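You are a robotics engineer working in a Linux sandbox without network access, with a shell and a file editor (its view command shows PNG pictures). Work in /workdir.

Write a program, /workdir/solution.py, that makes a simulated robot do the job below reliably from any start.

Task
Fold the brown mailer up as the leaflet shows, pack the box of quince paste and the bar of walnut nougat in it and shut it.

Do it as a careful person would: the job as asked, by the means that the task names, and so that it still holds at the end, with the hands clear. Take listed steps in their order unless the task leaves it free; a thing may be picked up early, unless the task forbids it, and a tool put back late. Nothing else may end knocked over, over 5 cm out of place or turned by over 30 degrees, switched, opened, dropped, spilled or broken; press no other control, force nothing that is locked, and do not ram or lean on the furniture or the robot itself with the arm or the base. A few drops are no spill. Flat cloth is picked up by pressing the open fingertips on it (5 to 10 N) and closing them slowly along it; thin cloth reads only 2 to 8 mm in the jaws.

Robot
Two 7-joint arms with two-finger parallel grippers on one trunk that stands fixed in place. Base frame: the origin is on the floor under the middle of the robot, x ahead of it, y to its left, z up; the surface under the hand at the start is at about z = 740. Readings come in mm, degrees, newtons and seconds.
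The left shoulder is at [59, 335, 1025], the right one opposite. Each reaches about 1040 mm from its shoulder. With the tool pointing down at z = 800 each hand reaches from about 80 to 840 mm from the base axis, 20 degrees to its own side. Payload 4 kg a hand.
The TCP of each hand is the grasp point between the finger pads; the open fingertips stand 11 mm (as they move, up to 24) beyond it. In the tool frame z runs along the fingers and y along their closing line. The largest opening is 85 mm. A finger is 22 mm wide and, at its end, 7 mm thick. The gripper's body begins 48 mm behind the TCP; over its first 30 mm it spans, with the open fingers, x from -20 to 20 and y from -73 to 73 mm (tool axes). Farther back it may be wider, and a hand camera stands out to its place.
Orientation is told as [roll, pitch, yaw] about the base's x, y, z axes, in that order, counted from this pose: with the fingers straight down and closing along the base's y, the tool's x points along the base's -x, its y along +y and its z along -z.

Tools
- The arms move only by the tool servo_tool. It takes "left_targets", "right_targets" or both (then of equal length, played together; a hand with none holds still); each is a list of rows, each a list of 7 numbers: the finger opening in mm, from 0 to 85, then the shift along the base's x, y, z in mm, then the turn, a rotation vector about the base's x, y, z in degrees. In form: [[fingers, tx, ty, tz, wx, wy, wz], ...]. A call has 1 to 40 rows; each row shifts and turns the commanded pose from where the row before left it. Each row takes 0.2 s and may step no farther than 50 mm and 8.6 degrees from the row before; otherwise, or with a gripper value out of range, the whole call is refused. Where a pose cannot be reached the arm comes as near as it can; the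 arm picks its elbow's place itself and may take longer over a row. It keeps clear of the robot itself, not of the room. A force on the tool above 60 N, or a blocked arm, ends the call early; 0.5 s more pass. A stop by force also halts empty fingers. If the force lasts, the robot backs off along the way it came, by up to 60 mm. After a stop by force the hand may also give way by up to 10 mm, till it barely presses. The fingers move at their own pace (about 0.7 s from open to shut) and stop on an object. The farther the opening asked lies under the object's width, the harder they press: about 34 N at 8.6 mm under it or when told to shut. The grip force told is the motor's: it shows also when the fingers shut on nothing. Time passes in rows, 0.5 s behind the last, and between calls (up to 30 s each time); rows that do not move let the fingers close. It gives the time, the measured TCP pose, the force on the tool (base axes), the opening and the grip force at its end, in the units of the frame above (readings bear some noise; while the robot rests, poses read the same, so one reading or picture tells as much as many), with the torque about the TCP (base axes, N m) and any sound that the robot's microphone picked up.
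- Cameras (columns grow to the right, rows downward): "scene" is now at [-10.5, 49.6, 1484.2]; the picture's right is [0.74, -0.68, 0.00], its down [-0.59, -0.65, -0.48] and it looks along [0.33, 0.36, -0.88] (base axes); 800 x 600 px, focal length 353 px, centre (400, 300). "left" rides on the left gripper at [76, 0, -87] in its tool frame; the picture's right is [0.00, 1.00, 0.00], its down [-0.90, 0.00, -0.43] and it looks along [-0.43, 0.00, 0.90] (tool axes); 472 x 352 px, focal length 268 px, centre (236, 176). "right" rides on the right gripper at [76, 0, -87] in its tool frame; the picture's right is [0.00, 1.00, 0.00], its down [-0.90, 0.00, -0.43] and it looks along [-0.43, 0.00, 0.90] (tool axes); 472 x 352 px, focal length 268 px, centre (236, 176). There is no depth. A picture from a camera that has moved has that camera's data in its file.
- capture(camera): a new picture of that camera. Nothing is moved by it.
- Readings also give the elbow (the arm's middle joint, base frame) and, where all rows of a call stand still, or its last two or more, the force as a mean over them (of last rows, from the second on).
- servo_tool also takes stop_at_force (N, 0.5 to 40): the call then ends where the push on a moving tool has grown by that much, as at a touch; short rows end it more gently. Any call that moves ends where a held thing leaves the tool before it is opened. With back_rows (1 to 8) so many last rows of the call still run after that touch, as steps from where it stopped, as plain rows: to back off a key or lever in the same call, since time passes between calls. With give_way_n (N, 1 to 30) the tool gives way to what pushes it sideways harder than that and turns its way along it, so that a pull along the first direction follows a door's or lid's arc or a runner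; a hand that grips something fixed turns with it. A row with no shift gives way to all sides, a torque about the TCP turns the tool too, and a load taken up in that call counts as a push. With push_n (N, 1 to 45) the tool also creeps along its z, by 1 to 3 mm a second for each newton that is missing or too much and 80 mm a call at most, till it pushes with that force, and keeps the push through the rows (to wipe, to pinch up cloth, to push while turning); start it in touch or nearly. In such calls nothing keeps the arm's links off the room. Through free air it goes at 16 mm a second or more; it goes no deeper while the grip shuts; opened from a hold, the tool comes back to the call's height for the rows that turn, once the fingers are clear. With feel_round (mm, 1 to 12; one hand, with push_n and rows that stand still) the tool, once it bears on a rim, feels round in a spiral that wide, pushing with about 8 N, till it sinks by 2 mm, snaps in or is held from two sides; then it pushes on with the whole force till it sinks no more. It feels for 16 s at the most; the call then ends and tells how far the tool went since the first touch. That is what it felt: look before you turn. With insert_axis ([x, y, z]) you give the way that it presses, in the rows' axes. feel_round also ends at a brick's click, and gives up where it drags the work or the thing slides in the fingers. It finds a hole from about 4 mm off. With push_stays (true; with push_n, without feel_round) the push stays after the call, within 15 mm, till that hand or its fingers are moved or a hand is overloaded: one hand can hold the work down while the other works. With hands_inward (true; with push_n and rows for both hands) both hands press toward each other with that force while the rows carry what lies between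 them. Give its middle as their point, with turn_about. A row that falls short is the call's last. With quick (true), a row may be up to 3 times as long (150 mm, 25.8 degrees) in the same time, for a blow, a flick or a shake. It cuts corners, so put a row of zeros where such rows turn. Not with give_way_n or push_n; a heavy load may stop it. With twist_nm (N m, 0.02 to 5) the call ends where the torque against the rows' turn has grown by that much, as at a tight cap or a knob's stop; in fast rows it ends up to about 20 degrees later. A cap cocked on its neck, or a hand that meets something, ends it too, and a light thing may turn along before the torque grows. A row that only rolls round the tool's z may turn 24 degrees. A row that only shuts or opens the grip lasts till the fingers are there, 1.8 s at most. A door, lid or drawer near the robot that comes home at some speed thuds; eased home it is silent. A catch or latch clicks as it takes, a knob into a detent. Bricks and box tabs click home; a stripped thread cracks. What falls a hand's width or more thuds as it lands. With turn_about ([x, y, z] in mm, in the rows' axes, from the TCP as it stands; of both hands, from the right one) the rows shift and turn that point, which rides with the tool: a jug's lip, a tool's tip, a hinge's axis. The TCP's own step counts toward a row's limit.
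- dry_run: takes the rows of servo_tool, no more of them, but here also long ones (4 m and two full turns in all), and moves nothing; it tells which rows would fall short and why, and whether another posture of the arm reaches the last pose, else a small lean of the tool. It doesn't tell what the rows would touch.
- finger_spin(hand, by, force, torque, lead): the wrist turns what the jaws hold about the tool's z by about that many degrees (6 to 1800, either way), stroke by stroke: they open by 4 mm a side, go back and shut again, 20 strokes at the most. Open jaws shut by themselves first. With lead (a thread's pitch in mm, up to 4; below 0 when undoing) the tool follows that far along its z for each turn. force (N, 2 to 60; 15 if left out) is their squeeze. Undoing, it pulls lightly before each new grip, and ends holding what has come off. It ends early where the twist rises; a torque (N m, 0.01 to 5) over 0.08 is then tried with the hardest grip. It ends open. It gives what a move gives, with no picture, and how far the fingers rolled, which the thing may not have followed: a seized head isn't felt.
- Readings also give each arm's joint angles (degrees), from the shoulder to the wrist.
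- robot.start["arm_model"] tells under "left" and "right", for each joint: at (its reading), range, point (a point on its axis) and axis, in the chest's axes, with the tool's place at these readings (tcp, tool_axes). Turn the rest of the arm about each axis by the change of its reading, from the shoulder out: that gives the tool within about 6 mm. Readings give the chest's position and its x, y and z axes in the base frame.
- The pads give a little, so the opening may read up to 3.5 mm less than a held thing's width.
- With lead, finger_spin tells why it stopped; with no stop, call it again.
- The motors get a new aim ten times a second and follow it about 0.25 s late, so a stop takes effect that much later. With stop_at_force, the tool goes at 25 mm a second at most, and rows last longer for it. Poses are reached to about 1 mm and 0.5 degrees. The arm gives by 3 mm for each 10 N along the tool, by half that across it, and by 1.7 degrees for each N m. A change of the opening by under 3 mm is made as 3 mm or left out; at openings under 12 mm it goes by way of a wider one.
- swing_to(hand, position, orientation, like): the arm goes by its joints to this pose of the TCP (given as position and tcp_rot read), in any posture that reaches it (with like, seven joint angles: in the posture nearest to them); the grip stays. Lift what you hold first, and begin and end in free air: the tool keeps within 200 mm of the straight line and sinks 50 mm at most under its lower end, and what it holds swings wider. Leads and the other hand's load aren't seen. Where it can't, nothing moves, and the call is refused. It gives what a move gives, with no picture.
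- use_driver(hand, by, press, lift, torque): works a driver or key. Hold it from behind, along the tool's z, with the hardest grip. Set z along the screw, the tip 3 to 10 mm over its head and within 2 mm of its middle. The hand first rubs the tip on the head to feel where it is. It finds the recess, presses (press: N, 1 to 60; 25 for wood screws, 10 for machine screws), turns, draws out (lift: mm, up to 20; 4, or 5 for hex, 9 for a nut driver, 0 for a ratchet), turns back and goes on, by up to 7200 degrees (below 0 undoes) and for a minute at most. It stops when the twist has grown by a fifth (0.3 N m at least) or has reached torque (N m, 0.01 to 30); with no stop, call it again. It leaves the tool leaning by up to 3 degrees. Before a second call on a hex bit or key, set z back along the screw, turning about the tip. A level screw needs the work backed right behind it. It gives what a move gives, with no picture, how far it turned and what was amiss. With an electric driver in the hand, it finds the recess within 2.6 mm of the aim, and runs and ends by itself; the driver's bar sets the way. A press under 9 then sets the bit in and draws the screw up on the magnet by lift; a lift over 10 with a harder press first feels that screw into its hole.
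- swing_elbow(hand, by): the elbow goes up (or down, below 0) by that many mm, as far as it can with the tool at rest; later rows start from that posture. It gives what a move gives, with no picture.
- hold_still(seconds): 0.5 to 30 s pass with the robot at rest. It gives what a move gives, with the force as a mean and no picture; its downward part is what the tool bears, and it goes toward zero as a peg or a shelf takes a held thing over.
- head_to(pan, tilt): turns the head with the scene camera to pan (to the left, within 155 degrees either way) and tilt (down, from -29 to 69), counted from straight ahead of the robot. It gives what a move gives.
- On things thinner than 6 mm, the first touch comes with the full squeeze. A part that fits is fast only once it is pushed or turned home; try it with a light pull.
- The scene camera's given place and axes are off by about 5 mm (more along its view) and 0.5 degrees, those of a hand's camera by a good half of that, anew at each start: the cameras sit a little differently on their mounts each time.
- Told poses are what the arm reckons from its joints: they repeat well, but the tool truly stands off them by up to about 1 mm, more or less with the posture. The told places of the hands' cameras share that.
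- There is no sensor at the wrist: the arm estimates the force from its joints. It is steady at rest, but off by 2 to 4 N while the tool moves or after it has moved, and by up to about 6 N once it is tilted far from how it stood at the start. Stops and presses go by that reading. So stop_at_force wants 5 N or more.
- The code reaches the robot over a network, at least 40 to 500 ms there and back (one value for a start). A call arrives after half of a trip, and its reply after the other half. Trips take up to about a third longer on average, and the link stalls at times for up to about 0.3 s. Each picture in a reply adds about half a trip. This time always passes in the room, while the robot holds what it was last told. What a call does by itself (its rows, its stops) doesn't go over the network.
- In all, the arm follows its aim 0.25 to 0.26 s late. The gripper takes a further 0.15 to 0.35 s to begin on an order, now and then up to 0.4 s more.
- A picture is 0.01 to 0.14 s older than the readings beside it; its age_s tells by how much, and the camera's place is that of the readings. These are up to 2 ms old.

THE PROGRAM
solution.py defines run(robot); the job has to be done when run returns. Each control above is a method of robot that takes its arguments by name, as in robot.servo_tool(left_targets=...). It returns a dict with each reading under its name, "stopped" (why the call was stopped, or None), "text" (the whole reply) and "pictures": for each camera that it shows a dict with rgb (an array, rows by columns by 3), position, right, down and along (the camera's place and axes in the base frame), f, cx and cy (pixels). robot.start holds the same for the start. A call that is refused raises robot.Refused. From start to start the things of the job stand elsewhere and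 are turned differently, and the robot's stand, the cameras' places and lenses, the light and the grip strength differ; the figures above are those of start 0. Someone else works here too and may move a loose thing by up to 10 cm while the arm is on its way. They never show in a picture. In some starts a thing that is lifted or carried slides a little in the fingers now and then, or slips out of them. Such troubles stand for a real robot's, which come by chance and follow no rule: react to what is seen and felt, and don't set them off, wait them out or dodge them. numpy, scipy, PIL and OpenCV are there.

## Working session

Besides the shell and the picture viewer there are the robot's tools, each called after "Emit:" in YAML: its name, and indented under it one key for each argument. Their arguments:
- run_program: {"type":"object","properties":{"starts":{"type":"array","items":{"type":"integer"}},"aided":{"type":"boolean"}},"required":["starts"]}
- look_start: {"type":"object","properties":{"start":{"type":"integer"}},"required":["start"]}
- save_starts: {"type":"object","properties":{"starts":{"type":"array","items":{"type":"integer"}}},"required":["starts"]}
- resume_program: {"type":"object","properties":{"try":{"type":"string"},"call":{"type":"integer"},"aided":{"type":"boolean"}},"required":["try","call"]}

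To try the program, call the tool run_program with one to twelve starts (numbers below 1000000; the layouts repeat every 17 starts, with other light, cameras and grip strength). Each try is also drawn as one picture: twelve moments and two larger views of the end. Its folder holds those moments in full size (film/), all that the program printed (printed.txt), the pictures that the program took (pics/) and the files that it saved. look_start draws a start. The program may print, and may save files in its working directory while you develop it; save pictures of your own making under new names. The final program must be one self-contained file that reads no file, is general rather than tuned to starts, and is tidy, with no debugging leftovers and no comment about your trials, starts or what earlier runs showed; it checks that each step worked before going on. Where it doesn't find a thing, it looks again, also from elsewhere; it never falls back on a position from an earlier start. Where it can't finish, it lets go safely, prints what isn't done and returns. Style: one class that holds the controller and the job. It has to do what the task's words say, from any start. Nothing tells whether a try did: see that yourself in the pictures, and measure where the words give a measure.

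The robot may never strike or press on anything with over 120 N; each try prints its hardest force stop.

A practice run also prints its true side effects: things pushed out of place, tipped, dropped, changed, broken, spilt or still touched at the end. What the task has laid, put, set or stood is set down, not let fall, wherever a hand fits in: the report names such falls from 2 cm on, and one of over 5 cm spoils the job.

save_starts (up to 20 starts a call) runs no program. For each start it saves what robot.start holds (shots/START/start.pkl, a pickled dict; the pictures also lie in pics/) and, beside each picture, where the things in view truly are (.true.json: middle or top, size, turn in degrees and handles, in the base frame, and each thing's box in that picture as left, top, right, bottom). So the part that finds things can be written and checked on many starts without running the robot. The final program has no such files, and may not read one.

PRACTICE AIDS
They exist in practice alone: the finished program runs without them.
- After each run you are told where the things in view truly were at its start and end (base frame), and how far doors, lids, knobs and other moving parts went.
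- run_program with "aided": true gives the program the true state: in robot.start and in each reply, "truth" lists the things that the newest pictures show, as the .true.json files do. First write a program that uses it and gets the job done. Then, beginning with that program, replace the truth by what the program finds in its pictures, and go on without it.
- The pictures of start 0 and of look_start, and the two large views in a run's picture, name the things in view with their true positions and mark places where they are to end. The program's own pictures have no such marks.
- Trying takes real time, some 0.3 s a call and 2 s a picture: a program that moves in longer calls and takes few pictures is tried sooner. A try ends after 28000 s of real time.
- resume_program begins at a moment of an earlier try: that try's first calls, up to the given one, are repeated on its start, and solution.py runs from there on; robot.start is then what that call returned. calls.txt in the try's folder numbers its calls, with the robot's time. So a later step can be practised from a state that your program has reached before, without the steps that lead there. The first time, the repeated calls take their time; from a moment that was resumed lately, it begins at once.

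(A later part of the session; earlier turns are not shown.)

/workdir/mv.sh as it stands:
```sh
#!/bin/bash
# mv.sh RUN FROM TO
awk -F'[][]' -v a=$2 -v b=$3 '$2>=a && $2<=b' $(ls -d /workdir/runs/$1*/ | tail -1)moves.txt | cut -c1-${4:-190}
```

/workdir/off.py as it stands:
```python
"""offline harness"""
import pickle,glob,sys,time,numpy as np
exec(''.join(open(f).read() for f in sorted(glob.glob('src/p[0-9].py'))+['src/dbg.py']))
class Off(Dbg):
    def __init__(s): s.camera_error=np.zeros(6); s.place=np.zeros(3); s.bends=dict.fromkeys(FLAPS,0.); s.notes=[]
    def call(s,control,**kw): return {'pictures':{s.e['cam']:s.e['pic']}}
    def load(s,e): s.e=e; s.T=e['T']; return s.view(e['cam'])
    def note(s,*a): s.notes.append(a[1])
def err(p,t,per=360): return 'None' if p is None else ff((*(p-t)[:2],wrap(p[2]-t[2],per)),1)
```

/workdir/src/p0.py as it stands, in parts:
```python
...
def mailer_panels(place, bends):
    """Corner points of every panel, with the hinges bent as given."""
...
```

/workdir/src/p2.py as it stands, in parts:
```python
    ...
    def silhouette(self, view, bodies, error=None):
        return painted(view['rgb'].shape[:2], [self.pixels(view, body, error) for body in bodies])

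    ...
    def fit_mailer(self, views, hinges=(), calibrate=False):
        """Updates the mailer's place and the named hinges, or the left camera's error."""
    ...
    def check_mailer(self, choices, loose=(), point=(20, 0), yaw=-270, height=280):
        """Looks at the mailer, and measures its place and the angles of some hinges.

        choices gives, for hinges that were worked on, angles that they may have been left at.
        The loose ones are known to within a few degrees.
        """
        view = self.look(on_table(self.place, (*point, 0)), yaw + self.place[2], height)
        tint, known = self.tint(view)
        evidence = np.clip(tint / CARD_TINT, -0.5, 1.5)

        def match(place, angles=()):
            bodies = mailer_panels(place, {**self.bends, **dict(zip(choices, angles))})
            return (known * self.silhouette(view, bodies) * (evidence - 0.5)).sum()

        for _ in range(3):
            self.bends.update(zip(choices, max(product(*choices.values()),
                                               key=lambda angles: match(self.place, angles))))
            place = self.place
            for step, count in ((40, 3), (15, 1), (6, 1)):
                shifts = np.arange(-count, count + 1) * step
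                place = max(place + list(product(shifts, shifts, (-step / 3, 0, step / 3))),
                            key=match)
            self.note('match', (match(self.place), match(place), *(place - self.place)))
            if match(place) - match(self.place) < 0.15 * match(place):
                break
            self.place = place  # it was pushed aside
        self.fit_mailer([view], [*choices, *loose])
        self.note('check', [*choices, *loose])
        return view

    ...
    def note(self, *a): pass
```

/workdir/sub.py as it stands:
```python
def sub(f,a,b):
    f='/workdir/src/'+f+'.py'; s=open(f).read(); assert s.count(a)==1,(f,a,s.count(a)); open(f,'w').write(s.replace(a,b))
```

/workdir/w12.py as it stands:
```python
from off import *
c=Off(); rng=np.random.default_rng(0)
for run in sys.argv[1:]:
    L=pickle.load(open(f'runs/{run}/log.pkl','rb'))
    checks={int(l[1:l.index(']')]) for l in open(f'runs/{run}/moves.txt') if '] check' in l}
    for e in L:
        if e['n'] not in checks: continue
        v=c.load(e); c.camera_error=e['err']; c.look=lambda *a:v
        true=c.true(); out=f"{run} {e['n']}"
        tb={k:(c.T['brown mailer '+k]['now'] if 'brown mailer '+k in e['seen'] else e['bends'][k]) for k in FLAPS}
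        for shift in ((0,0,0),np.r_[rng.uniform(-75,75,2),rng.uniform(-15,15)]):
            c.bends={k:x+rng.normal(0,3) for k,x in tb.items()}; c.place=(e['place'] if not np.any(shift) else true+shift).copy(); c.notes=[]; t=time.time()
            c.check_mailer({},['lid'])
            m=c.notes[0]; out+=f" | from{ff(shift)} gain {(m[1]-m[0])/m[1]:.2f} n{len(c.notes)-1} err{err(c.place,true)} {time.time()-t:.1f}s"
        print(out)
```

View /workdir/pics/a.png

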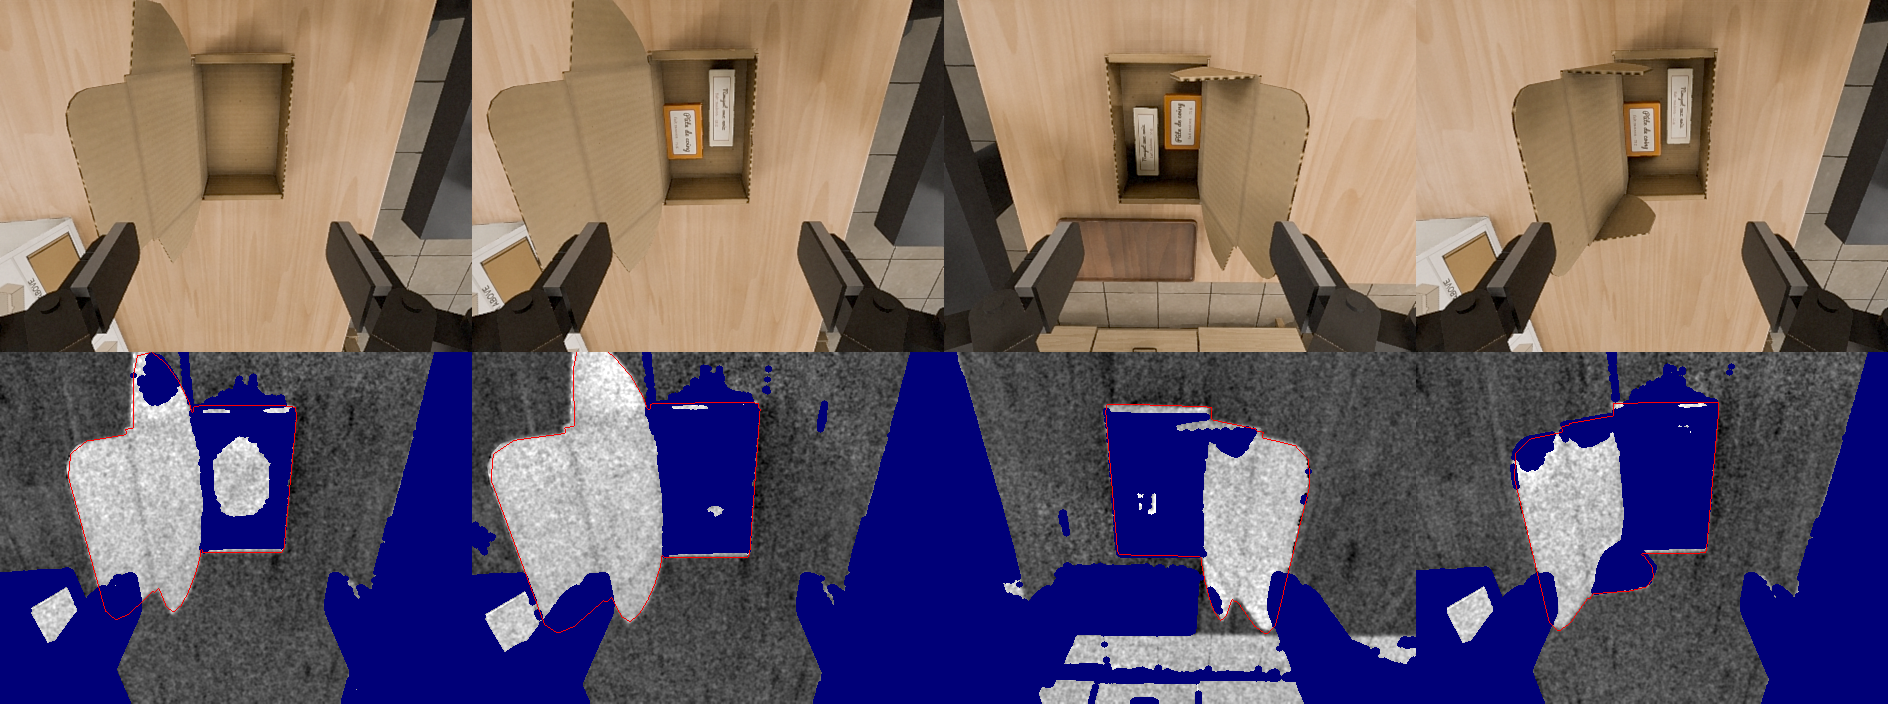

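```bash
cd /workdir && python - <<'E'
from sub import sub
s=open('src/p2.py').read()
a=s.index("        def match(place, angles=()):"); b=s.index("        self.fit_mailer([view], [*choices, *loose])")
s=s[:a]+'''        def outline(place, angles=()):
            bends = {**self.bends, **dict(zip(choices, angles))}
            return self.silhouette(view, mailer_panels(place, bends))

        def match(*state):
            return (known * outline(*state) * (evidence - 0.5)).sum()

        for _ in range(3):
            angles = max(product(*choices.values()), key=lambda angles: match(self.place, angles))
            self.bends.update(zip(choices, angles))
            bare_table = np.average(known & (evidence < 0.3), weights=outline(self.place) + 1e-9)
            self.note('bare', bare_table)
            if bare_table < 0.15:
                break
            for step, count in ((40, 3), (15, 1), (6, 1)):  # it was pushed aside
                shifts = np.arange(-count, count + 1) * step
                nearby = self.place + list(product(shifts, shifts, (-step / 4, 0, step / 4)))
                self.place = max(nearby, key=match)
'''+s[b:]
open('src/p2.py','w').write(s)
E
sed -i 's/m=c.notes\[0\]; out+=f" | from{ff(shift)} gain {(m\[1\]-m\[0\])\/m\[1\]:.2f}/m=c.notes[0]; out+=f" | from{ff(shift)} bare {m:.2f}/; s/rng.normal(0,3)/rng.normal(0,1.5)/' w12.py; python w12.py 092_start4 093_start4 | cut -c11-
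```

```text
 73 | from(0,0,0) bare 0.01 n1 err(-0.4,-0.4,0.7) 0.3s | from(21,-35,-14) bare 0.16 n2 err(-1.1,-0.1,0.7) 0.5s
 109 | from(0,0,0) bare 0.01 n1 err(0.1,-0.8,0.4) 0.2s | from(-28,-2,12) bare 0.15 n2 err(1.3,-0.2,0.4) 0.5s
 130 | from(0,0,0) bare 0.02 n1 err(2.0,0.6,0.3) 0.2s | from(19,64,-2) bare 0.20 n2 err(0.6,0.5,0.4) 0.5s
 151 | from(0,0,0) bare 0.02 n1 err(1.4,-1.9,0.8) 0.2s | from(65,-69,7) bare 0.20 n2 err(0.1,-2.5,1.0) 0.5s
 204 | from(0,0,0) bare 0.03 n1 err(0.4,-2.1,-0.1) 0.2s | from(-53,-14,12) bare 0.31 n2 err(3.0,-2.8,0.3) 0.5s
 248 | from(0,0,0) bare 0.03 n1 err(3.2,-1.0,0.3) 0.2s | from(64,37,11) bare 0.23 n2 err(4.4,-1.8,0.9) 0.5s
 283 | from(0,0,0) bare 0.01 n1 err(2.2,-1.4,0.4) 0.2s | from(-16,56,-1) bare 0.21 n2 err(1.2,-1.9,0.5) 0.5s
 299 | from(0,0,0) bare 0.02 n1 err(0.5,-1.5,0.0) 0.2s | from(-18,-26,15) bare 0.12 n1 err(2.8,-1.3,0.0) 0.4s
 330 | from(0,0,0) bare 0.13 n1 err(-2.0,-1.2,1.7) 0.3s | from(30,-31,8) bare 0.09 n1 err(0.1,-0.8,1.8) 0.3s
 360 | from(0,0,0) bare 0.03 n1 err(1.7,-1.9,0.0) 0.3s | from(60,-62,6) bare 0.60 n2 err(-0.5,-2.1,0.1) 0.6s
 382 | from(0,0,0) bare 0.03 n1 err(0.6,-3.2,0.2) 0.3s | from(-24,-39,10) bare 0.22 n2 err(-1.9,-1.5,-0.3) 0.5s
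 404 | from(0,0,0) bare 0.02 n1 err(1.3,-1.6,0.0) 0.2s | from(62,48,-10) bare 0.22 n2 err(1.8,-0.9,0.0) 0.6s
 72 | from(0,0,0) bare 0.02 n1 err(-1.3,-0.1,0.4) 0.2s | from(-59,19,-3) bare 0.22 n2 err(-1.4,-0.4,0.4) 0.5s
 107 | from(0,0,0) bare 0.02 n1 err(1.4,-0.4,0.8) 0.2s | from(20,43,3) bare 0.23 n2 err(1.2,-0.5,0.9) 0.6s
 128 | from(0,0,0) bare 0.02 n1 err(0.1,1.3,0.7) 0.3s | from(-63,56,13) bare 0.28 n2 err(0.2,0.9,0.8) 0.5s
 149 | from(0,0,0) bare 0.01 n1 err(0.3,-2.7,0.6) 0.2s | from(2,-46,8) bare 0.10 n1 err(0.7,-2.0,0.4) 0.3s
 206 | from(0,0,0) bare 0.61 n3 err(20.7,-23.7,7.2) 0.9s | from(-42,-33,13) bare 0.29 n2 err(20.8,-22.9,7.0) 0.6s
 245 | from(0,0,0) bare 0.55 n2 err(3.9,-4.6,1.3) 0.6s | from(-48,-12,-4) bare 0.15 n2 err(2.6,-4.0,0.7) 0.5s
 281 | from(0,0,0) bare 0.14 n1 err(10.0,74.8,-9.9) 0.3s | from(43,-47,-6) bare 0.05 n1 err(115.1,-152.0,10.4) 0.3s
```

```bash
cd /workdir && python - <<'E'
from sub import sub
sub('p2',"np.average(known & (evidence < 0.3), weights=outline(self.place) + 1e-9)","np.average(evidence < 0.3, weights=known * outline(self.place) + 1e-9)")
E
python w12.py 092_start4 093_start4 | cut -c11- | awk '{print $1,$5,$6,$7,$10,$12,$13,$14}' | column -t; ./mk all
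```

```text
bash: column: command not found
```

Emit:
run_program:
  starts: [4,3]
  aided: true

```text
start 4: the program ran to its end; ended at 892 s after 329 calls; force stops 0; side effects: gift tray was pushed out of place; picture: runs/094_start4/film.png
truly, at the start (base frame, mm): brown mailer middle [404.0, 585.0, 741.0], turned -81.0 degrees; box of quince paste middle [480.0, 243.0, 753.0], turned -135.0 degrees; brown mailer inside top [408.0, 585.0, 743.0], turned -81.0 degrees; bar of walnut nougat middle [402.0, 147.0, 753.0], turned -124.0 degrees; brown mailer right outer wall middle [424.0, 460.0, 741.0], turned to -0.0 degrees (shut 90.0, open 0.0); brown mailer right wall top middle [430.0, 425.0, 741.0], turned to 0.0 degrees (shut 90.0, open 0.0); brown mailer right inner wall middle [435.0, 390.0, 741.0], turned to 0.0 degrees (shut 90.0, open 0.0); brown mailer right back ear middle [509.0, 485.0, 741.0], turned to 0.0 degrees (shut 90.0, open 0.0); brown mailer right front ear middle [336.0, 457.0, 741.0], turned to -0.0 degrees (shut 90.0, open 0.0); brown mailer back wall middle [492.0, 599.0, 741.0], turned to -0.0 degrees (shut 90.0, open 0.0); brown mailer front wall middle [317.0, 571.0, 741.0], turned to 0.0 degrees (shut 90.0, open 0.0); brown mailer right lid wing middle [595.0, 508.0, 741.0], turned to 0.0 degrees (shut 90.0, open 0.0); walnut sweets tray middle [437.0, 190.0, 746.0], turned 141.0 degrees; brown mailer lid middle [578.0, 613.0, 741.0], turned to -0.0 degrees (shut 90.0, open 0.0); brown mailer left outer wall middle [384.0, 709.0, 741.0], turned to -0.0 degrees (shut 90.0, open 0.0); brown mailer left back ear middle [472.0, 712.0, 741.0], turned to 0.0 degrees (shut 90.0, open 0.0)
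truly, at the end (base frame, mm): brown mailer middle [494.0, 243.0, 741.0], turned -90.0 degrees; box of quince paste middle [831.0, 6.0, 753.0], turned 174.0 degrees; brown mailer inside top [498.0, 243.0, 743.0], turned -90.0 degrees; bar of walnut nougat middle [707.0, 7.0, 753.0], turned -175.0 degrees; brown mailer tuck flap middle [603.0, 243.0, 936.0], turned to 1.1 degrees (shut 90.0, open 0.0); brown mailer lid middle [573.0, 243.0, 858.0], turned to -19.2 degrees (shut 90.0, open 0.0); brown mailer left lid wing middle [573.0, 349.0, 858.0], turned to -1.4 degrees (shut 90.0, open 0.0); brown mailer right lid wing middle [574.0, 137.0, 858.0], turned to -1.3 degrees (shut 90.0, open 0.0); brown mailer right wall top middle [495.0, 152.0, 807.0], turned to 86.8 degrees (shut 90.0, open 0.0); brown mailer back wall middle [552.0, 243.0, 774.0], turned to 88.0 degrees (shut 90.0, open 0.0); brown mailer left back ear middle [527.0, 338.0, 773.0], turned to 78.9 degrees (shut 90.0, open 0.0); brown mailer front wall middle [438.0, 242.0, 774.0], turned to 89.8 degrees (shut 90.0, open 0.0); brown mailer left front ear middle [461.0, 340.0, 773.0], turned to 73.4 degrees (shut 90.0, open 0.0); brown mailer right inner wall middle [495.0, 156.0, 775.0], turned to 92.6 degrees (shut 90.0, open 0.0); brown mailer right outer wall middle [495.0, 149.0, 774.0], turned to 89.6 degrees (shut 90.0, open 0.0); brown mailer left inner wall middle [493.0, 427.0, 776.0], turned to 43.8 degrees (shut 90.0, open 0.0)
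truly, parts that move: brown mailer right outer wall turns from 90 (shut) to 0 (open) degrees: -0 at the start, -0 to 95 on the way, 89.6 at the end; brown mailer right wall top turns from 90 (shut) to 0 (open) degrees: 0 at the start, 0 to 91.5 on the way, 86.8 at the end; brown mailer right inner wall turns from 90 (shut) to 0 (open) degrees: 0 at the start, 0 to 136.2 on the way, 92.6 at the end; brown mailer right back ear turns from 90 (shut) to 0 (open) degrees: 0 at the start, -22.9 to 152.7 on the way, 89.5 at the end; brown mailer right front ear turns from 90 (shut) to 0 (open) degrees: -0 at the start, -35.4 to 157.8 on the way, 89.5 at the end; brown mailer back wall turns from 90 (shut) to 0 (open) degrees: -0 at the start, -0 to 145.8 on the way, 88 at the end; brown mailer front wall turns from 90 (shut) to 0 (open) degrees: 0 at the start, 0 to 149.7 on the way, 89.8 at the end; brown mailer right lid wing turns from 90 (shut) to 0 (open) degrees: 0 at the start, -3 to 0.1 on the way, -1.3 at the end
[11] spots | d(2,2,-0) (250.0,-74.0,403.0,245.0,0.0)
[47] calibrated | d(-0.6,0.7,0.5) (1.0,-3.4,-0.1,-0.2,0.0,0.3)
[57] slipped | d(2,-0,1) 
[74] check | d(0.3,0.0,-0.4) F79 lfe-18 SEEN F80 lfe-16
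[107] check | d(-1.5,-0.9,-0.2) B69 F79 L-15 T1 SEEN B70 L-15 F80 T1
[128] check | d(-0.4,-0.5,-0.6) B62 F73 lbe79 lfe80 L-17 SEEN lbe79 lfe78 F73 B63 L-16
[149] check | d(-1.0,1.8,0.2) B62 F72 rbe80 rfe80 L-20 SEEN rbe77 rfe76 F73 B62 L-19
[203] check | d(-1.5,1.4,0.3) L-19 T1 SEEN L-18 T2
A try to lock the left wall broke off: the wall is not between the jaws
[243] check | d(-0.2,1.2,-0.1) B88 F91 L-19 SEEN lO3 lI30 F92 B88 L-20
[243] RETRY lock the left wall
[257] slipped | d(-0,0,0) lfe73 lO9 lT3 lI57
[262] slipped | d(-0,1,0) lfe73 lO9 lT3 lI58
[267] slipped | d(-0,1,0) lfe73 lO10 lT4 lI58
[272] slipped | d(-0,1,0) lfe73 lO10 lT4 lI58
A try to lock the left wall broke off: its edge slips off the finger
[286] check | d(-1.4,2.6,-0.4) B88 F90 L-19 SEEN lO14 lI1 F90 B89 L-20
[286] RETRY lock the left wall
[300] slipped | d(-3,-0,0) lfe73 lO10 lT3 rI93 lI56
[305] slipped | d(-3,1,0) lfe73 lO10 lT3 rI93 lI57
[310] slipped | d(-2,1,0) lfe73 lO10 lT3 rI93 lI57
[315] slipped | d(-2,1,0) lfe73 lO10 lT3 rI93 lI57
A try to lock the left wall broke off: its edge slips off the finger
[329] check | d(-1.4,2.6,-0.2) B88 F90 L-19 SEEN lO14 lI0 F90 B89 L-20
Giving up: could not lock the left wall. Not done: fold up the walls, pack the sweets, shut the mailer, put the tray back.

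start 3: the program ran to its end; ended at 744 s after 238 calls; force stops 0; side effects: gift tray was pushed out of place; gift right side is still touched; gift right inner is still touched; picture: runs/094_start3/film.png
truly, at the start (base frame, mm): brown mailer middle [519.0, 579.0, 741.0], turned -136.0 degrees; box of quince paste middle [590.0, 233.0, 753.0], turned -72.0 degrees; brown mailer inside top [522.0, 576.0, 743.0], turned -136.0 degrees; bar of walnut nougat middle [641.0, 120.0, 753.0], turned -61.0 degrees; brown mailer back wall middle [580.0, 514.0, 741.0], turned to -0.0 degrees (shut 90.0, open 0.0); brown mailer right outer wall middle [428.0, 492.0, 741.0], turned to -0.0 degrees (shut 90.0, open 0.0); brown mailer front wall middle [458.0, 643.0, 741.0], turned to 0.0 degrees (shut 90.0, open 0.0); brown mailer right back ear middle [496.0, 436.0, 741.0], turned to 0.0 degrees (shut 90.0, open 0.0); brown mailer right front ear middle [375.0, 563.0, 741.0], turned to -0.0 degrees (shut 90.0, open 0.0); brown mailer right wall top middle [402.0, 467.0, 741.0], turned to 0.0 degrees (shut 90.0, open 0.0); brown mailer right inner wall middle [376.0, 443.0, 741.0], turned to 0.0 degrees (shut 90.0, open 0.0); brown mailer left outer wall middle [610.0, 666.0, 741.0], turned to -0.0 degrees (shut 90.0, open 0.0); brown mailer left back ear middle [663.0, 595.0, 741.0], turned to 0.0 degrees (shut 90.0, open 0.0); brown mailer lid middle [641.0, 451.0, 741.0], turned to -0.0 degrees (shut 90.0, open 0.0); brown mailer left front ear middle [542.0, 722.0, 741.0], turned to -0.0 degrees (shut 90.0, open 0.0); brown mailer right lid wing middle [564.0, 378.0, 741.0], turned to 0.0 degrees (shut 90.0, open 0.0)
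truly, at the end (base frame, mm): brown mailer middle [401.0, -410.0, 1051.0], turned -160.0 degrees; box of quince paste middle [739.0, 12.0, 753.0], turned -6.0 degrees; bar of walnut nougat middle [863.0, 12.0, 753.0], turned 5.0 degrees; brown mailer right outer wall middle [321.0, -464.0, 1073.0], turned to 90.4 degrees (shut 90.0, open 0.0); brown mailer right front ear middle [317.0, -441.0, 1102.0], turned to 89.9 degrees (shut 90.0, open 0.0); brown mailer front wall middle [395.0, -394.0, 1118.0], turned to 81.4 degrees (shut 90.0, open 0.0); brown mailer left outer wall middle [519.0, -368.0, 1051.0], turned to 0.2 degrees (shut 90.0, open 0.0); brown mailer left wall top middle [553.0, -356.0, 1051.0], turned to 0.7 degrees (shut 90.0, open 0.0); mailer leaflet middle [904.0, 496.0, 873.0], turned -85.0 degrees; brown mailer left inner wall middle [587.0, -345.0, 1051.0], turned to 0.5 degrees (shut 90.0, open 0.0)
truly, parts that move: brown mailer back wall turns from 90 (shut) to 0 (open) degrees: -0 at the start, -0 to 142.4 on the way, 81.4 at the end; brown mailer right outer wall turns from 90 (shut) to 0 (open) degrees: -0 at the start, -0 to 90.5 on the way, 90.4 at the end; brown mailer front wall turns from 90 (shut) to 0 (open) degrees: 0 at the start, 0 to 148.6 on the way, 81.4 at the end; brown mailer right back ear turns from 90 (shut) to 0 (open) degrees: 0 at the start, -14.6 to 152 on the way, 89.9 at the end; brown mailer right front ear turns from 90 (shut) to 0 (open) degrees: -0 at the start, -31.3 to 156.8 on the way, 89.9 at the end; brown mailer right wall top turns from 90 (shut) to 0 (open) degrees: 0 at the start, 0 to 60.2 on the way, 59.1 at the end; brown mailer right inner wall turns from 90 (shut) to 0 (open) degrees: 0 at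 the start, 0 to 139.2 on the way, 120.5 at the end; brown mailer left outer wall turns from 90 (shut) to 0 (open) degrees: -0 at the start, -0 to 1 on the way, 0.2 at the end
[11] spots | d(1,2,-0) (298.0,-70.0,451.0,245.0,0.0)
[74] calibrated | d(0.2,1.1,0.6) (0.4,-4.7,2.0,-0.4,-0.0,0.3)
[96] check | d(1.8,-1.2,-0.3) F78 lfe-15 SEEN F81 lfe-12
[131] check | d(-2.0,-0.2,-0.1) B67 F78 L-16 T1 SEEN B69 L-17 F80 T-1
[152] check | d(-1.2,-0.4,-0.4) B62 F70 lbe77 lfe80 L-18 SEEN lbe76 lfe77 F72 B63 L-19
[173] check | d(-1.7,1.9,0.7) B61 F70 rbe77 rfe80 L-22 SEEN rbe77 rfe76 F70 B62 L-20
A try to lock the right wall broke off: the wall is not between the jaws
[224] check | d(-483.3,-804.1,-69.6) B81 F81 rO90 rI121 L-21 SEEN rO60 rI0 F70 B62 L-20
[224] RETRY lock the right wall
[224] SWING REFUSED l(-411.3,-223.8,300.7) F(1,-1,1) g85.2/0.1 | d(-483,-804,-70) B81 F81 rbe90 rfe90 rO90 rT58 rI121(-20,35,-73,82,33,87,43)
[225] pin:795 l(-101.7,-14.7,82.0) F(-1,-0,2) g0.0/30.1 | d(-483,-804,-70) B81 F81 rbe90 rfe90 rO90 rT59 rI121 !!Noneleft hand out of reach, approached as far as the arm can: row 18 (row 18: joint 4 at its end (1 is at the shoulder); short by 12.0 mm and 3.0 degrees)
A try to lock the right wall broke off: the left hand did not end at [880. 444. 755.]
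[230] check | d(-483.0,-871.7,-70.1) B81 F81 rO90 rI121 L-21 SEEN rO30 rI75 F71 B62 L-20
[230] RETRY lock the right wall
[230] SWING REFUSED l(-84.2,-152.4,284.4) F(1,1,1) g85.2/0.1 | d(-483,-872,-70) B81 F81 rbe90 rfe90 rO90 rT59 rI121(-8,57,-48,28,44,85,77)
[231] pin:795 l(-57.5,-81.8,185.7) F(1,-0,1) g0.0/29.6 | d(-483,-872,-70) B81 F81 rbe90 rfe90 rO90 rT59 rI121 !!Noneleft hand out of reach, approached as far as the arm can: row 9 (row 9: joint 4 at its end (1 is at the shoulder); short by 15.0 mm and 8.0 degrees)
A try to lock the right wall broke off: the left hand did not end at [879. 512. 755.]
[236] check | d(-484.0,-875.0,-69.8) B81 F81 rO90 rI120 L-21 SEEN rO46 rI75 F71 B60 L-21
Giving up: could not lock the right wall. Not done: fold up the walls, pack the sweets, shut the mailer, put the tray back.
```

```bash
cd /workdir && ./mv.sh 094_start3 185 222 170 | sed -E 's/ l[fb]e-?[0-9]+//g' | grep -v "swing\|look"| sed -n '4,40p'; echo; ./mv.sh 094_start4 218 236 170 | sed -E 's/ r[fb]e-?[0-9]+//g'; echo;  ./mv.sh 094_start4 176 194 170 | sed -E 's/ l[fb]e-?[0-9]+//g'
```

```text
[188] crease_side_wall:969 r(0.7,-56.8,74.5) F(-0,0,3) g49.1/0.1 | d(-1,3,1) rbe86 rfe87 rO84 rT13 rI82
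[189] crease_side_wall:971 r(0.2,-63.0,62.7) F(-1,-1,2) g38.4/0.1 | d(-1,3,1) rbe87 rfe87 rO85 rT12 rI102
[190] crease_side_wall:973 r(0.7,-76.4,168.1) F(2,-0,-2) g60.8/0.0 | d(-1,3,1) rfe80 rO44 rI52
[191] hold_ears:984 l(6.8,98.4,120.6) F(0,-0,-0) g81.6/0.0 | d(-1,3,1) rfe80 rO44 rI52
[192] hold_ears:985 l(9.0,98.6,64.5) F(2,1,10) g86.5/2.1 | d(-1,3,1) B66 rI52
[193] hold_ears:986 l(5.9,98.1,53.4) F(1,1,15) g81.2/4.4 | d(-1,3,1) B84 F86 rI51 L-27
[194] hold_ears:988 l(3.5,98.0,51.0) F(2,1,17) g74.4/4.1 | d(-1,3,1) B90 F89 rI51 L-37 lW-4
[195] hold_ears:988 l(4.8,98.0,49.8) F(5,1,19) g62.8/4.7 | d(-1,3,1) B92 F84 rI51 L-38 lW-5
[196] hold_ears:988 l(0.8,99.0,42.4) F(2,1,14) g48.4/0.0 | d(-2,3,1) B91 F89 rI51 L-28 lW-4
[197] hold_ears:988 l(0.7,98.9,41.1) F(-0,1,22) g36.0/5.3 | d(-2,3,1) B92 F92 rI51
[198] hold_ears:988 l(1.9,99.7,43.0) F(-1,3,34) g26.0/11.3 | d(-2,3,1) B92 F92 rI51
[199] hold_ears:989 l(2.1,99.4,44.0) F(3,2,22) g22.0/2.1 | d(-2,3,1) B92 F92 rI51
[200] latch_side_wall:1010 r(27.9,-135.6,30.3) F(-2,2,-2) g56.8/0.5 | d(-2,2,1) B92 rbe88 rfe88 rO51 rT4 rI75
[201] latch_side_wall:1012 r(27.0,-92.9,54.1) F(-0,0,1) g56.8/0.4 | d(-3,2,1) rbe90 rfe90 rO89 rT6 rI81
[202] latch_side_wall:1013 r(26.8,-92.6,56.1) F(-1,1,5) g34.5/2.6 | d(-2,2,1) B92 rbe90 rfe90 rO90 rT8 rI110
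[204] latch_side_wall:1014 r(28.0,-94.3,33.6) F(2,2,-0) g30.4/0.5 | d(-3,2,1) B92 rbe90 rfe90 rO90 rT12 rI139
[204] latch_side_wall:1014 r(28.0,-94.3,33.6) F(2,2,-0) g30.4/0.5 | d(-3,2,1) B92 rbe90 rfe90 rO90 rT12 rI139
[205] latch_side_wall:1015 r(28.0,-91.9,28.5) F(-1,1,10) g16.8/7.7 | d(-3,2,1) B91 rbe90 rfe90 rO90 rT40 rI129
[206] latch_side_wall:1017 l(-1.0,98.8,160.5) F(1,0,1) g18.9/0.1 | d(-3,2,1) B91 F91 rbe90 rfe90 rO90 rT44 rI126
[207] latch_side_wall:1019 r(28.2,-95.3,20.0) F(1,0,4) g17.9/0.3 | d(-2,-1,1) B84 F86 rbe90 rfe90 rO90 rT53 rI120
[210] withdraw:347 l(-1.5,98.2,163.2) F(2,0,2) g18.9/0.0 | d(-2,-0,-0) B81 F82 rbe90 rfe90 rO90 rT58 rI121
[210] withdraw:347 l(-1.5,98.2,163.2) F(2,0,2) g18.9/0.0 | d(-2,-0,-0) B81 F82 rbe90 rfe90 rO90 rT58 rI121
[210] withdraw:347 l(-1.5,98.2,163.2) F(2,0,2) g18.9/0.0 | d(-2,-0,-0) B81 F82 rbe90 rfe90 rO90 rT58 rI121
[211] withdraw:349 l(-1.5,98.2,163.5) F(2,0,2) g25.6/0.1 | d(-2,1,-0) B81 F82 rbe90 rfe90 rO90 rT60 rI120
[212] withdraw:350 l(-1.6,98.2,270.3) F(0,-0,1) g25.6/0.2 | d(-1,1,-0) B81 F82 rbe90 rfe90 rO90 rT60 rI120
[213] withdraw:347 r(27.9,-95.0,22.8) F(1,-0,-3) g9.2/2.9 | d(-1,1,-0) B81 F82 rbe90 rfe90 rO90 rT60 rI119
[214] withdraw:349 r(27.7,-95.0,23.2) F(1,0,-3) g26.0/0.3 | d(-2,-6,-0) B81 F81 rbe90 rfe90 rO90 rT47 rI115
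[215] withdraw:350 r(28.0,-95.4,130.4) F(2,0,-4) g26.4/0.3 | d(-11,-19,4) B81 F81 rbe89 rfe89 rO89 rT44 rI114
[216] park_right:336 r(28.1,-95.0,129.7) F(2,-0,-3) g26.4/0.7 | d(-11,-19,4) B81 F81 rbe89 rfe89 rO89 rT44 rI114
[217] park_right:337 r(37.7,-245.3,129.8) F(0,1,-2) g26.4/0.9 | d(-12,-169,4) B81 F81 rbe89 rfe89 rO89 rT44 rI114
[218] park_right:338 r(37.3,-245.0,309.6) F(2,-1,-3) g26.8/2.0 | d(-16,-172,6) B81 F81 rbe89 rfe89 rO89 rT44 rI114
[220] park_right:338 r(-90.2,-746.2,309.9) F(1,0,2) g9.2/37.3 | d(-66,-669,-67) B81 F81 rbe90 rfe90 rO90 rT57 rI122

[218] crease_side_wall:965 l(-0.0,171.7,81.1) F(-1,2,0) g0.0/35.6 | d(0,1,0) lO21 lT15 lI48
[219] crease_side_wall:967 l(-0.1,80.5,101.2) F(1,1,1) g40.3/0.0 | d(1,2,0) lO4
[220] crease_side_wall:969 l(-0.2,58.4,74.4) F(1,0,1) g48.3/0.0 | d(1,2,0) lO4
[221] crease_side_wall:971 l(0.2,65.3,62.3) F(0,0,1) g38.4/0.1 | d(1,2,0) lO4
[222] crease_side_wall:973 l(-0.0,78.0,168.9) F(0,1,0) g60.5/0.0 | d(1,2,0) 
[223] latch_side_wall:1010 l(31.6,161.6,47.4) F(-1,30,32) g57.1/3.0 | d(3,-6,0) lI43
[224] latch_side_wall:1012 l(28.2,94.5,53.8) F(1,0,1) g56.7/0.0 | d(3,2,0) lbe86 lO5
[225] latch_side_wall:1013 l(28.3,96.1,53.4) F(2,-0,-0) g35.7/0.4 | d(3,2,0) lbe85 lO5
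[226] latch_side_wall:1014 l(27.6,95.7,34.1) F(2,-1,1) g31.5/0.3 | d(3,2,0) lbe86 lO5
[227] latch_side_wall:1015 l(30.4,96.9,23.9) F(5,-1,8) g16.8/0.7 | d(3,2,0) lbe85 lO5 lI44
[228] latch_side_wall:1019 l(30.4,96.6,23.7) F(6,-2,10) g7.6/0.7 | d(3,2,1) lbe88 lfe82 lO5 lI44
[229] withdraw:347 l(30.0,97.0,23.8) F(6,-2,4) g7.6/0.1 | d(2,2,1) lbe87 lfe82 lO5 lI44
[230] withdraw:349 l(27.9,96.3,23.0) F(3,-1,2) g26.5/0.1 | d(2,2,1) lfe73 lO5 lI44
[231] withdraw:350 l(27.3,96.1,268.7) F(1,0,0) g26.5/0.0 | d(3,2,1) 
[232] withdraw:347 r(4.1,-88.3,28.7) F(0,-1,25) g9.7/44.1 | d(2,2,1) 
[233] withdraw:349 r(-0.4,-90.4,10.4) F(1,2,2) g26.5/0.1 | d(3,2,0) 
[234] withdraw:350 r(-1.0,-90.4,129.8) F(2,1,-0) g26.0/0.2 | d(3,2,0) 
[235] park_right:336 r(-0.6,-90.2,129.5) F(3,1,0) g26.5/0.1 | d(3,2,0) 
[236] park_right:337 r(-0.5,-239.5,130.0) F(0,3,-0) g26.5/0.1 | d(3,2,0) lfe72

[176] hold_ears:989 l(1.4,98.8,44.6) F(1,2,21) g19.9/1.1 | d(-1,2,0) B92 F92 rT5 rI46
[177] latch_side_wall:1010 r(27.9,-136.6,31.0) F(2,-1,2) g56.5/0.3 | d(-1,2,0) B92 rbe88 rfe88 rO54 rT8 rI64
[178] latch_side_wall:1012 r(28.0,-93.7,54.0) F(1,1,2) g56.5/0.0 | d(-1,1,0) rbe90 rfe90 rO90 rT11 rI77
[180] latch_side_wall:1013 r(28.6,-93.4,54.7) F(1,4,3) g35.7/1.1 | d(-1,1,0) B92 rbe90 rfe90 rO89 rT11 rI110
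[180] latch_side_wall:1013 r(28.6,-93.4,54.7) F(1,4,3) g35.7/1.1 | d(-1,1,0) B92 rbe90 rfe90 rO89 rT11 rI110
[181] latch_side_wall:1014 r(27.8,-94.2,33.9) F(2,2,2) g30.9/0.9 | d(-1,1,0) B92 rbe90 rfe90 rO90 rT16 rI136
[182] latch_side_wall:1015 r(28.7,-92.2,26.4) F(2,3,11) g16.0/7.2 | d(-1,1,0) B91 rbe90 rfe90 rO90 rT43 rI128
[183] latch_side_wall:1017 l(-1.2,99.0,162.1) F(1,2,1) g20.8/0.2 | d(-2,-1,1) B91 F91 rbe90 rfe90 rO90 rT48 rI125
[184] latch_side_wall:1019 r(28.8,-94.6,20.7) F(2,0,7) g9.2/16.5 | d(-2,0,1) B91 F91 rbe90 rfe90 rO90 rT58 rI122
[185] latch_side_wall:1023 r(28.9,-94.5,20.6) F(-2,-3,16) g9.2/17.3 | d(-2,0,1) B91 F91 rbe90 rfe90 rO90 rT59 rI120
[186] latch_side_wall:1023 r(29.1,-94.5,20.4) F(-0,-2,22) g9.7/16.9 | d(-2,0,1) B91 F91 rbe90 rfe90 rO90 rT60 rI120
[187] latch_side_wall:1023 r(29.2,-94.4,20.2) F(-0,-2,28) g9.7/17.2 | d(-2,0,1) B91 F91 rbe90 rfe90 rO90 rT61 rI119
[188] latch_side_wall:1023 r(29.5,-94.2,19.3) F(-2,-4,36) g9.7/18.4 | d(-2,0,1) B91 F91 rbe90 rfe90 rO90 rT67 rI113
[189] latch_side_wall:1023 r(29.6,-94.2,19.0) F(-1,-3,43) g9.7/17.7 | d(-2,0,1) B91 F91 rbe90 rfe90 rO90 rT68 rI112
[190] latch_side_wall:1027 r(28.3,-93.7,16.8) F(-1,-2,42) g12.8/0.8 | d(-2,-1,1) B91 F91 rbe90 rfe90 rO90 rT70 rI107
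[191] latch_side_wall:1027 r(28.1,-94.8,16.6) F(3,-0,43) g9.7/29.4 | d(-2,0,1) B91 F91 rbe90 rfe90 rO90 rT73 rI107
[192] latch_side_wall:1027 r(28.8,-93.2,15.1) F(-0,-0,40) g13.2/0.7 | d(-2,-1,1) B91 F91 rbe90 rfe90 rO90 rT92 rI89 heard: click, click
[193] latch_side_wall:1031 r(28.8,-104.8,31.2) F(2,0,1) g30.4/0.0 | d(-2,0,1) B91 F91 rbe90 rfe90 rO90 rT91 rI89
[194] latch_side_wall:1032 r(28.8,-105.3,130.0) F(2,1,1) g30.4/0.0 | d(-2,0,1) B91 rbe90 rfe90 rO90 rT91 rI89
```

```bash
cd /workdir && sed -n '203,212p' runs/094_start3/calls.txt; echo; sed -n '180,186p' runs/094_start4/calls.txt; ./mv.sh 094_start4 211 218 170; grep -n "\-\-\-\-" runs/094_start4/moves.txt | tail -8
```

```text
203 672.5 s servo_tool
204 675.1 s servo_tool
205 678.3 s servo_tool
206 679.5 s servo_tool
207 682.6 s servo_tool
208 683.8 s servo_tool
209 684.8 s servo_tool
210 687.2 s servo_tool
211 688.6 s servo_tool
212 689.8 s servo_tool

180 544.8 s servo_tool
181 547.4 s servo_tool
182 550.4 s servo_tool
183 552.5 s servo_tool
184 554.9 s servo_tool
185 556.1 s servo_tool
186 557.3 s servo_tool
[211] swing l(-0.0,239.3,270.1) F(2,2,0) g0.0/35.2 | d(-1,1,0) lbe76(-59,46,-85,80,46,93,160)
[212] fold_side_wall:1063 l(0.1,240.2,139.3) F(2,-0,2) g0.0/35.3 | d(-1,1,0) 
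[213] lift_edge:814 l(-0.1,237.7,9.8) F(1,-1,1) g0.0/35.3 | d(-1,1,0) 
[214] lift_edge:816 l(0.0,239.2,-0.3) F(1,1,7) g0.0/34.8 | d(-1,1,0) 
[215] lift_edge:820 l(0.3,226.9,-0.6) F(-0,16,5) g0.0/35.2 | d(0,1,0) 
[215] edge | d(0,1,0) (-0.3,133.7,10.7)
[216] lift_edge:825 l(-0.0,205.6,47.5) F(2,10,7) g0.0/35.7 | d(-1,1,0) lbe76 lT12 lI36
[217] crease_side_wall:964 l(-0.5,236.0,3.8) F(2,-0,2) g0.0/35.8 | d(-1,1,0) lI14
[218] crease_side_wall:965 l(-0.0,171.7,81.1) F(-1,2,0) g0.0/35.6 | d(0,1,0) lO21 lT15 lI48
76:[74] ---- fold the back wall
111:[107] ---- fold the left ears
133:[128] ---- fold the right ears
155:[149] ---- lock the right wall
211:[203] ---- lock the left wall
253:[243] ---- lock the left wall
305:[286] ---- lock the left wall
357:[329] ---- endgrep: warning: stray \ before -
grep: warning: stray \ before -
grep: warning: stray \ before -
```

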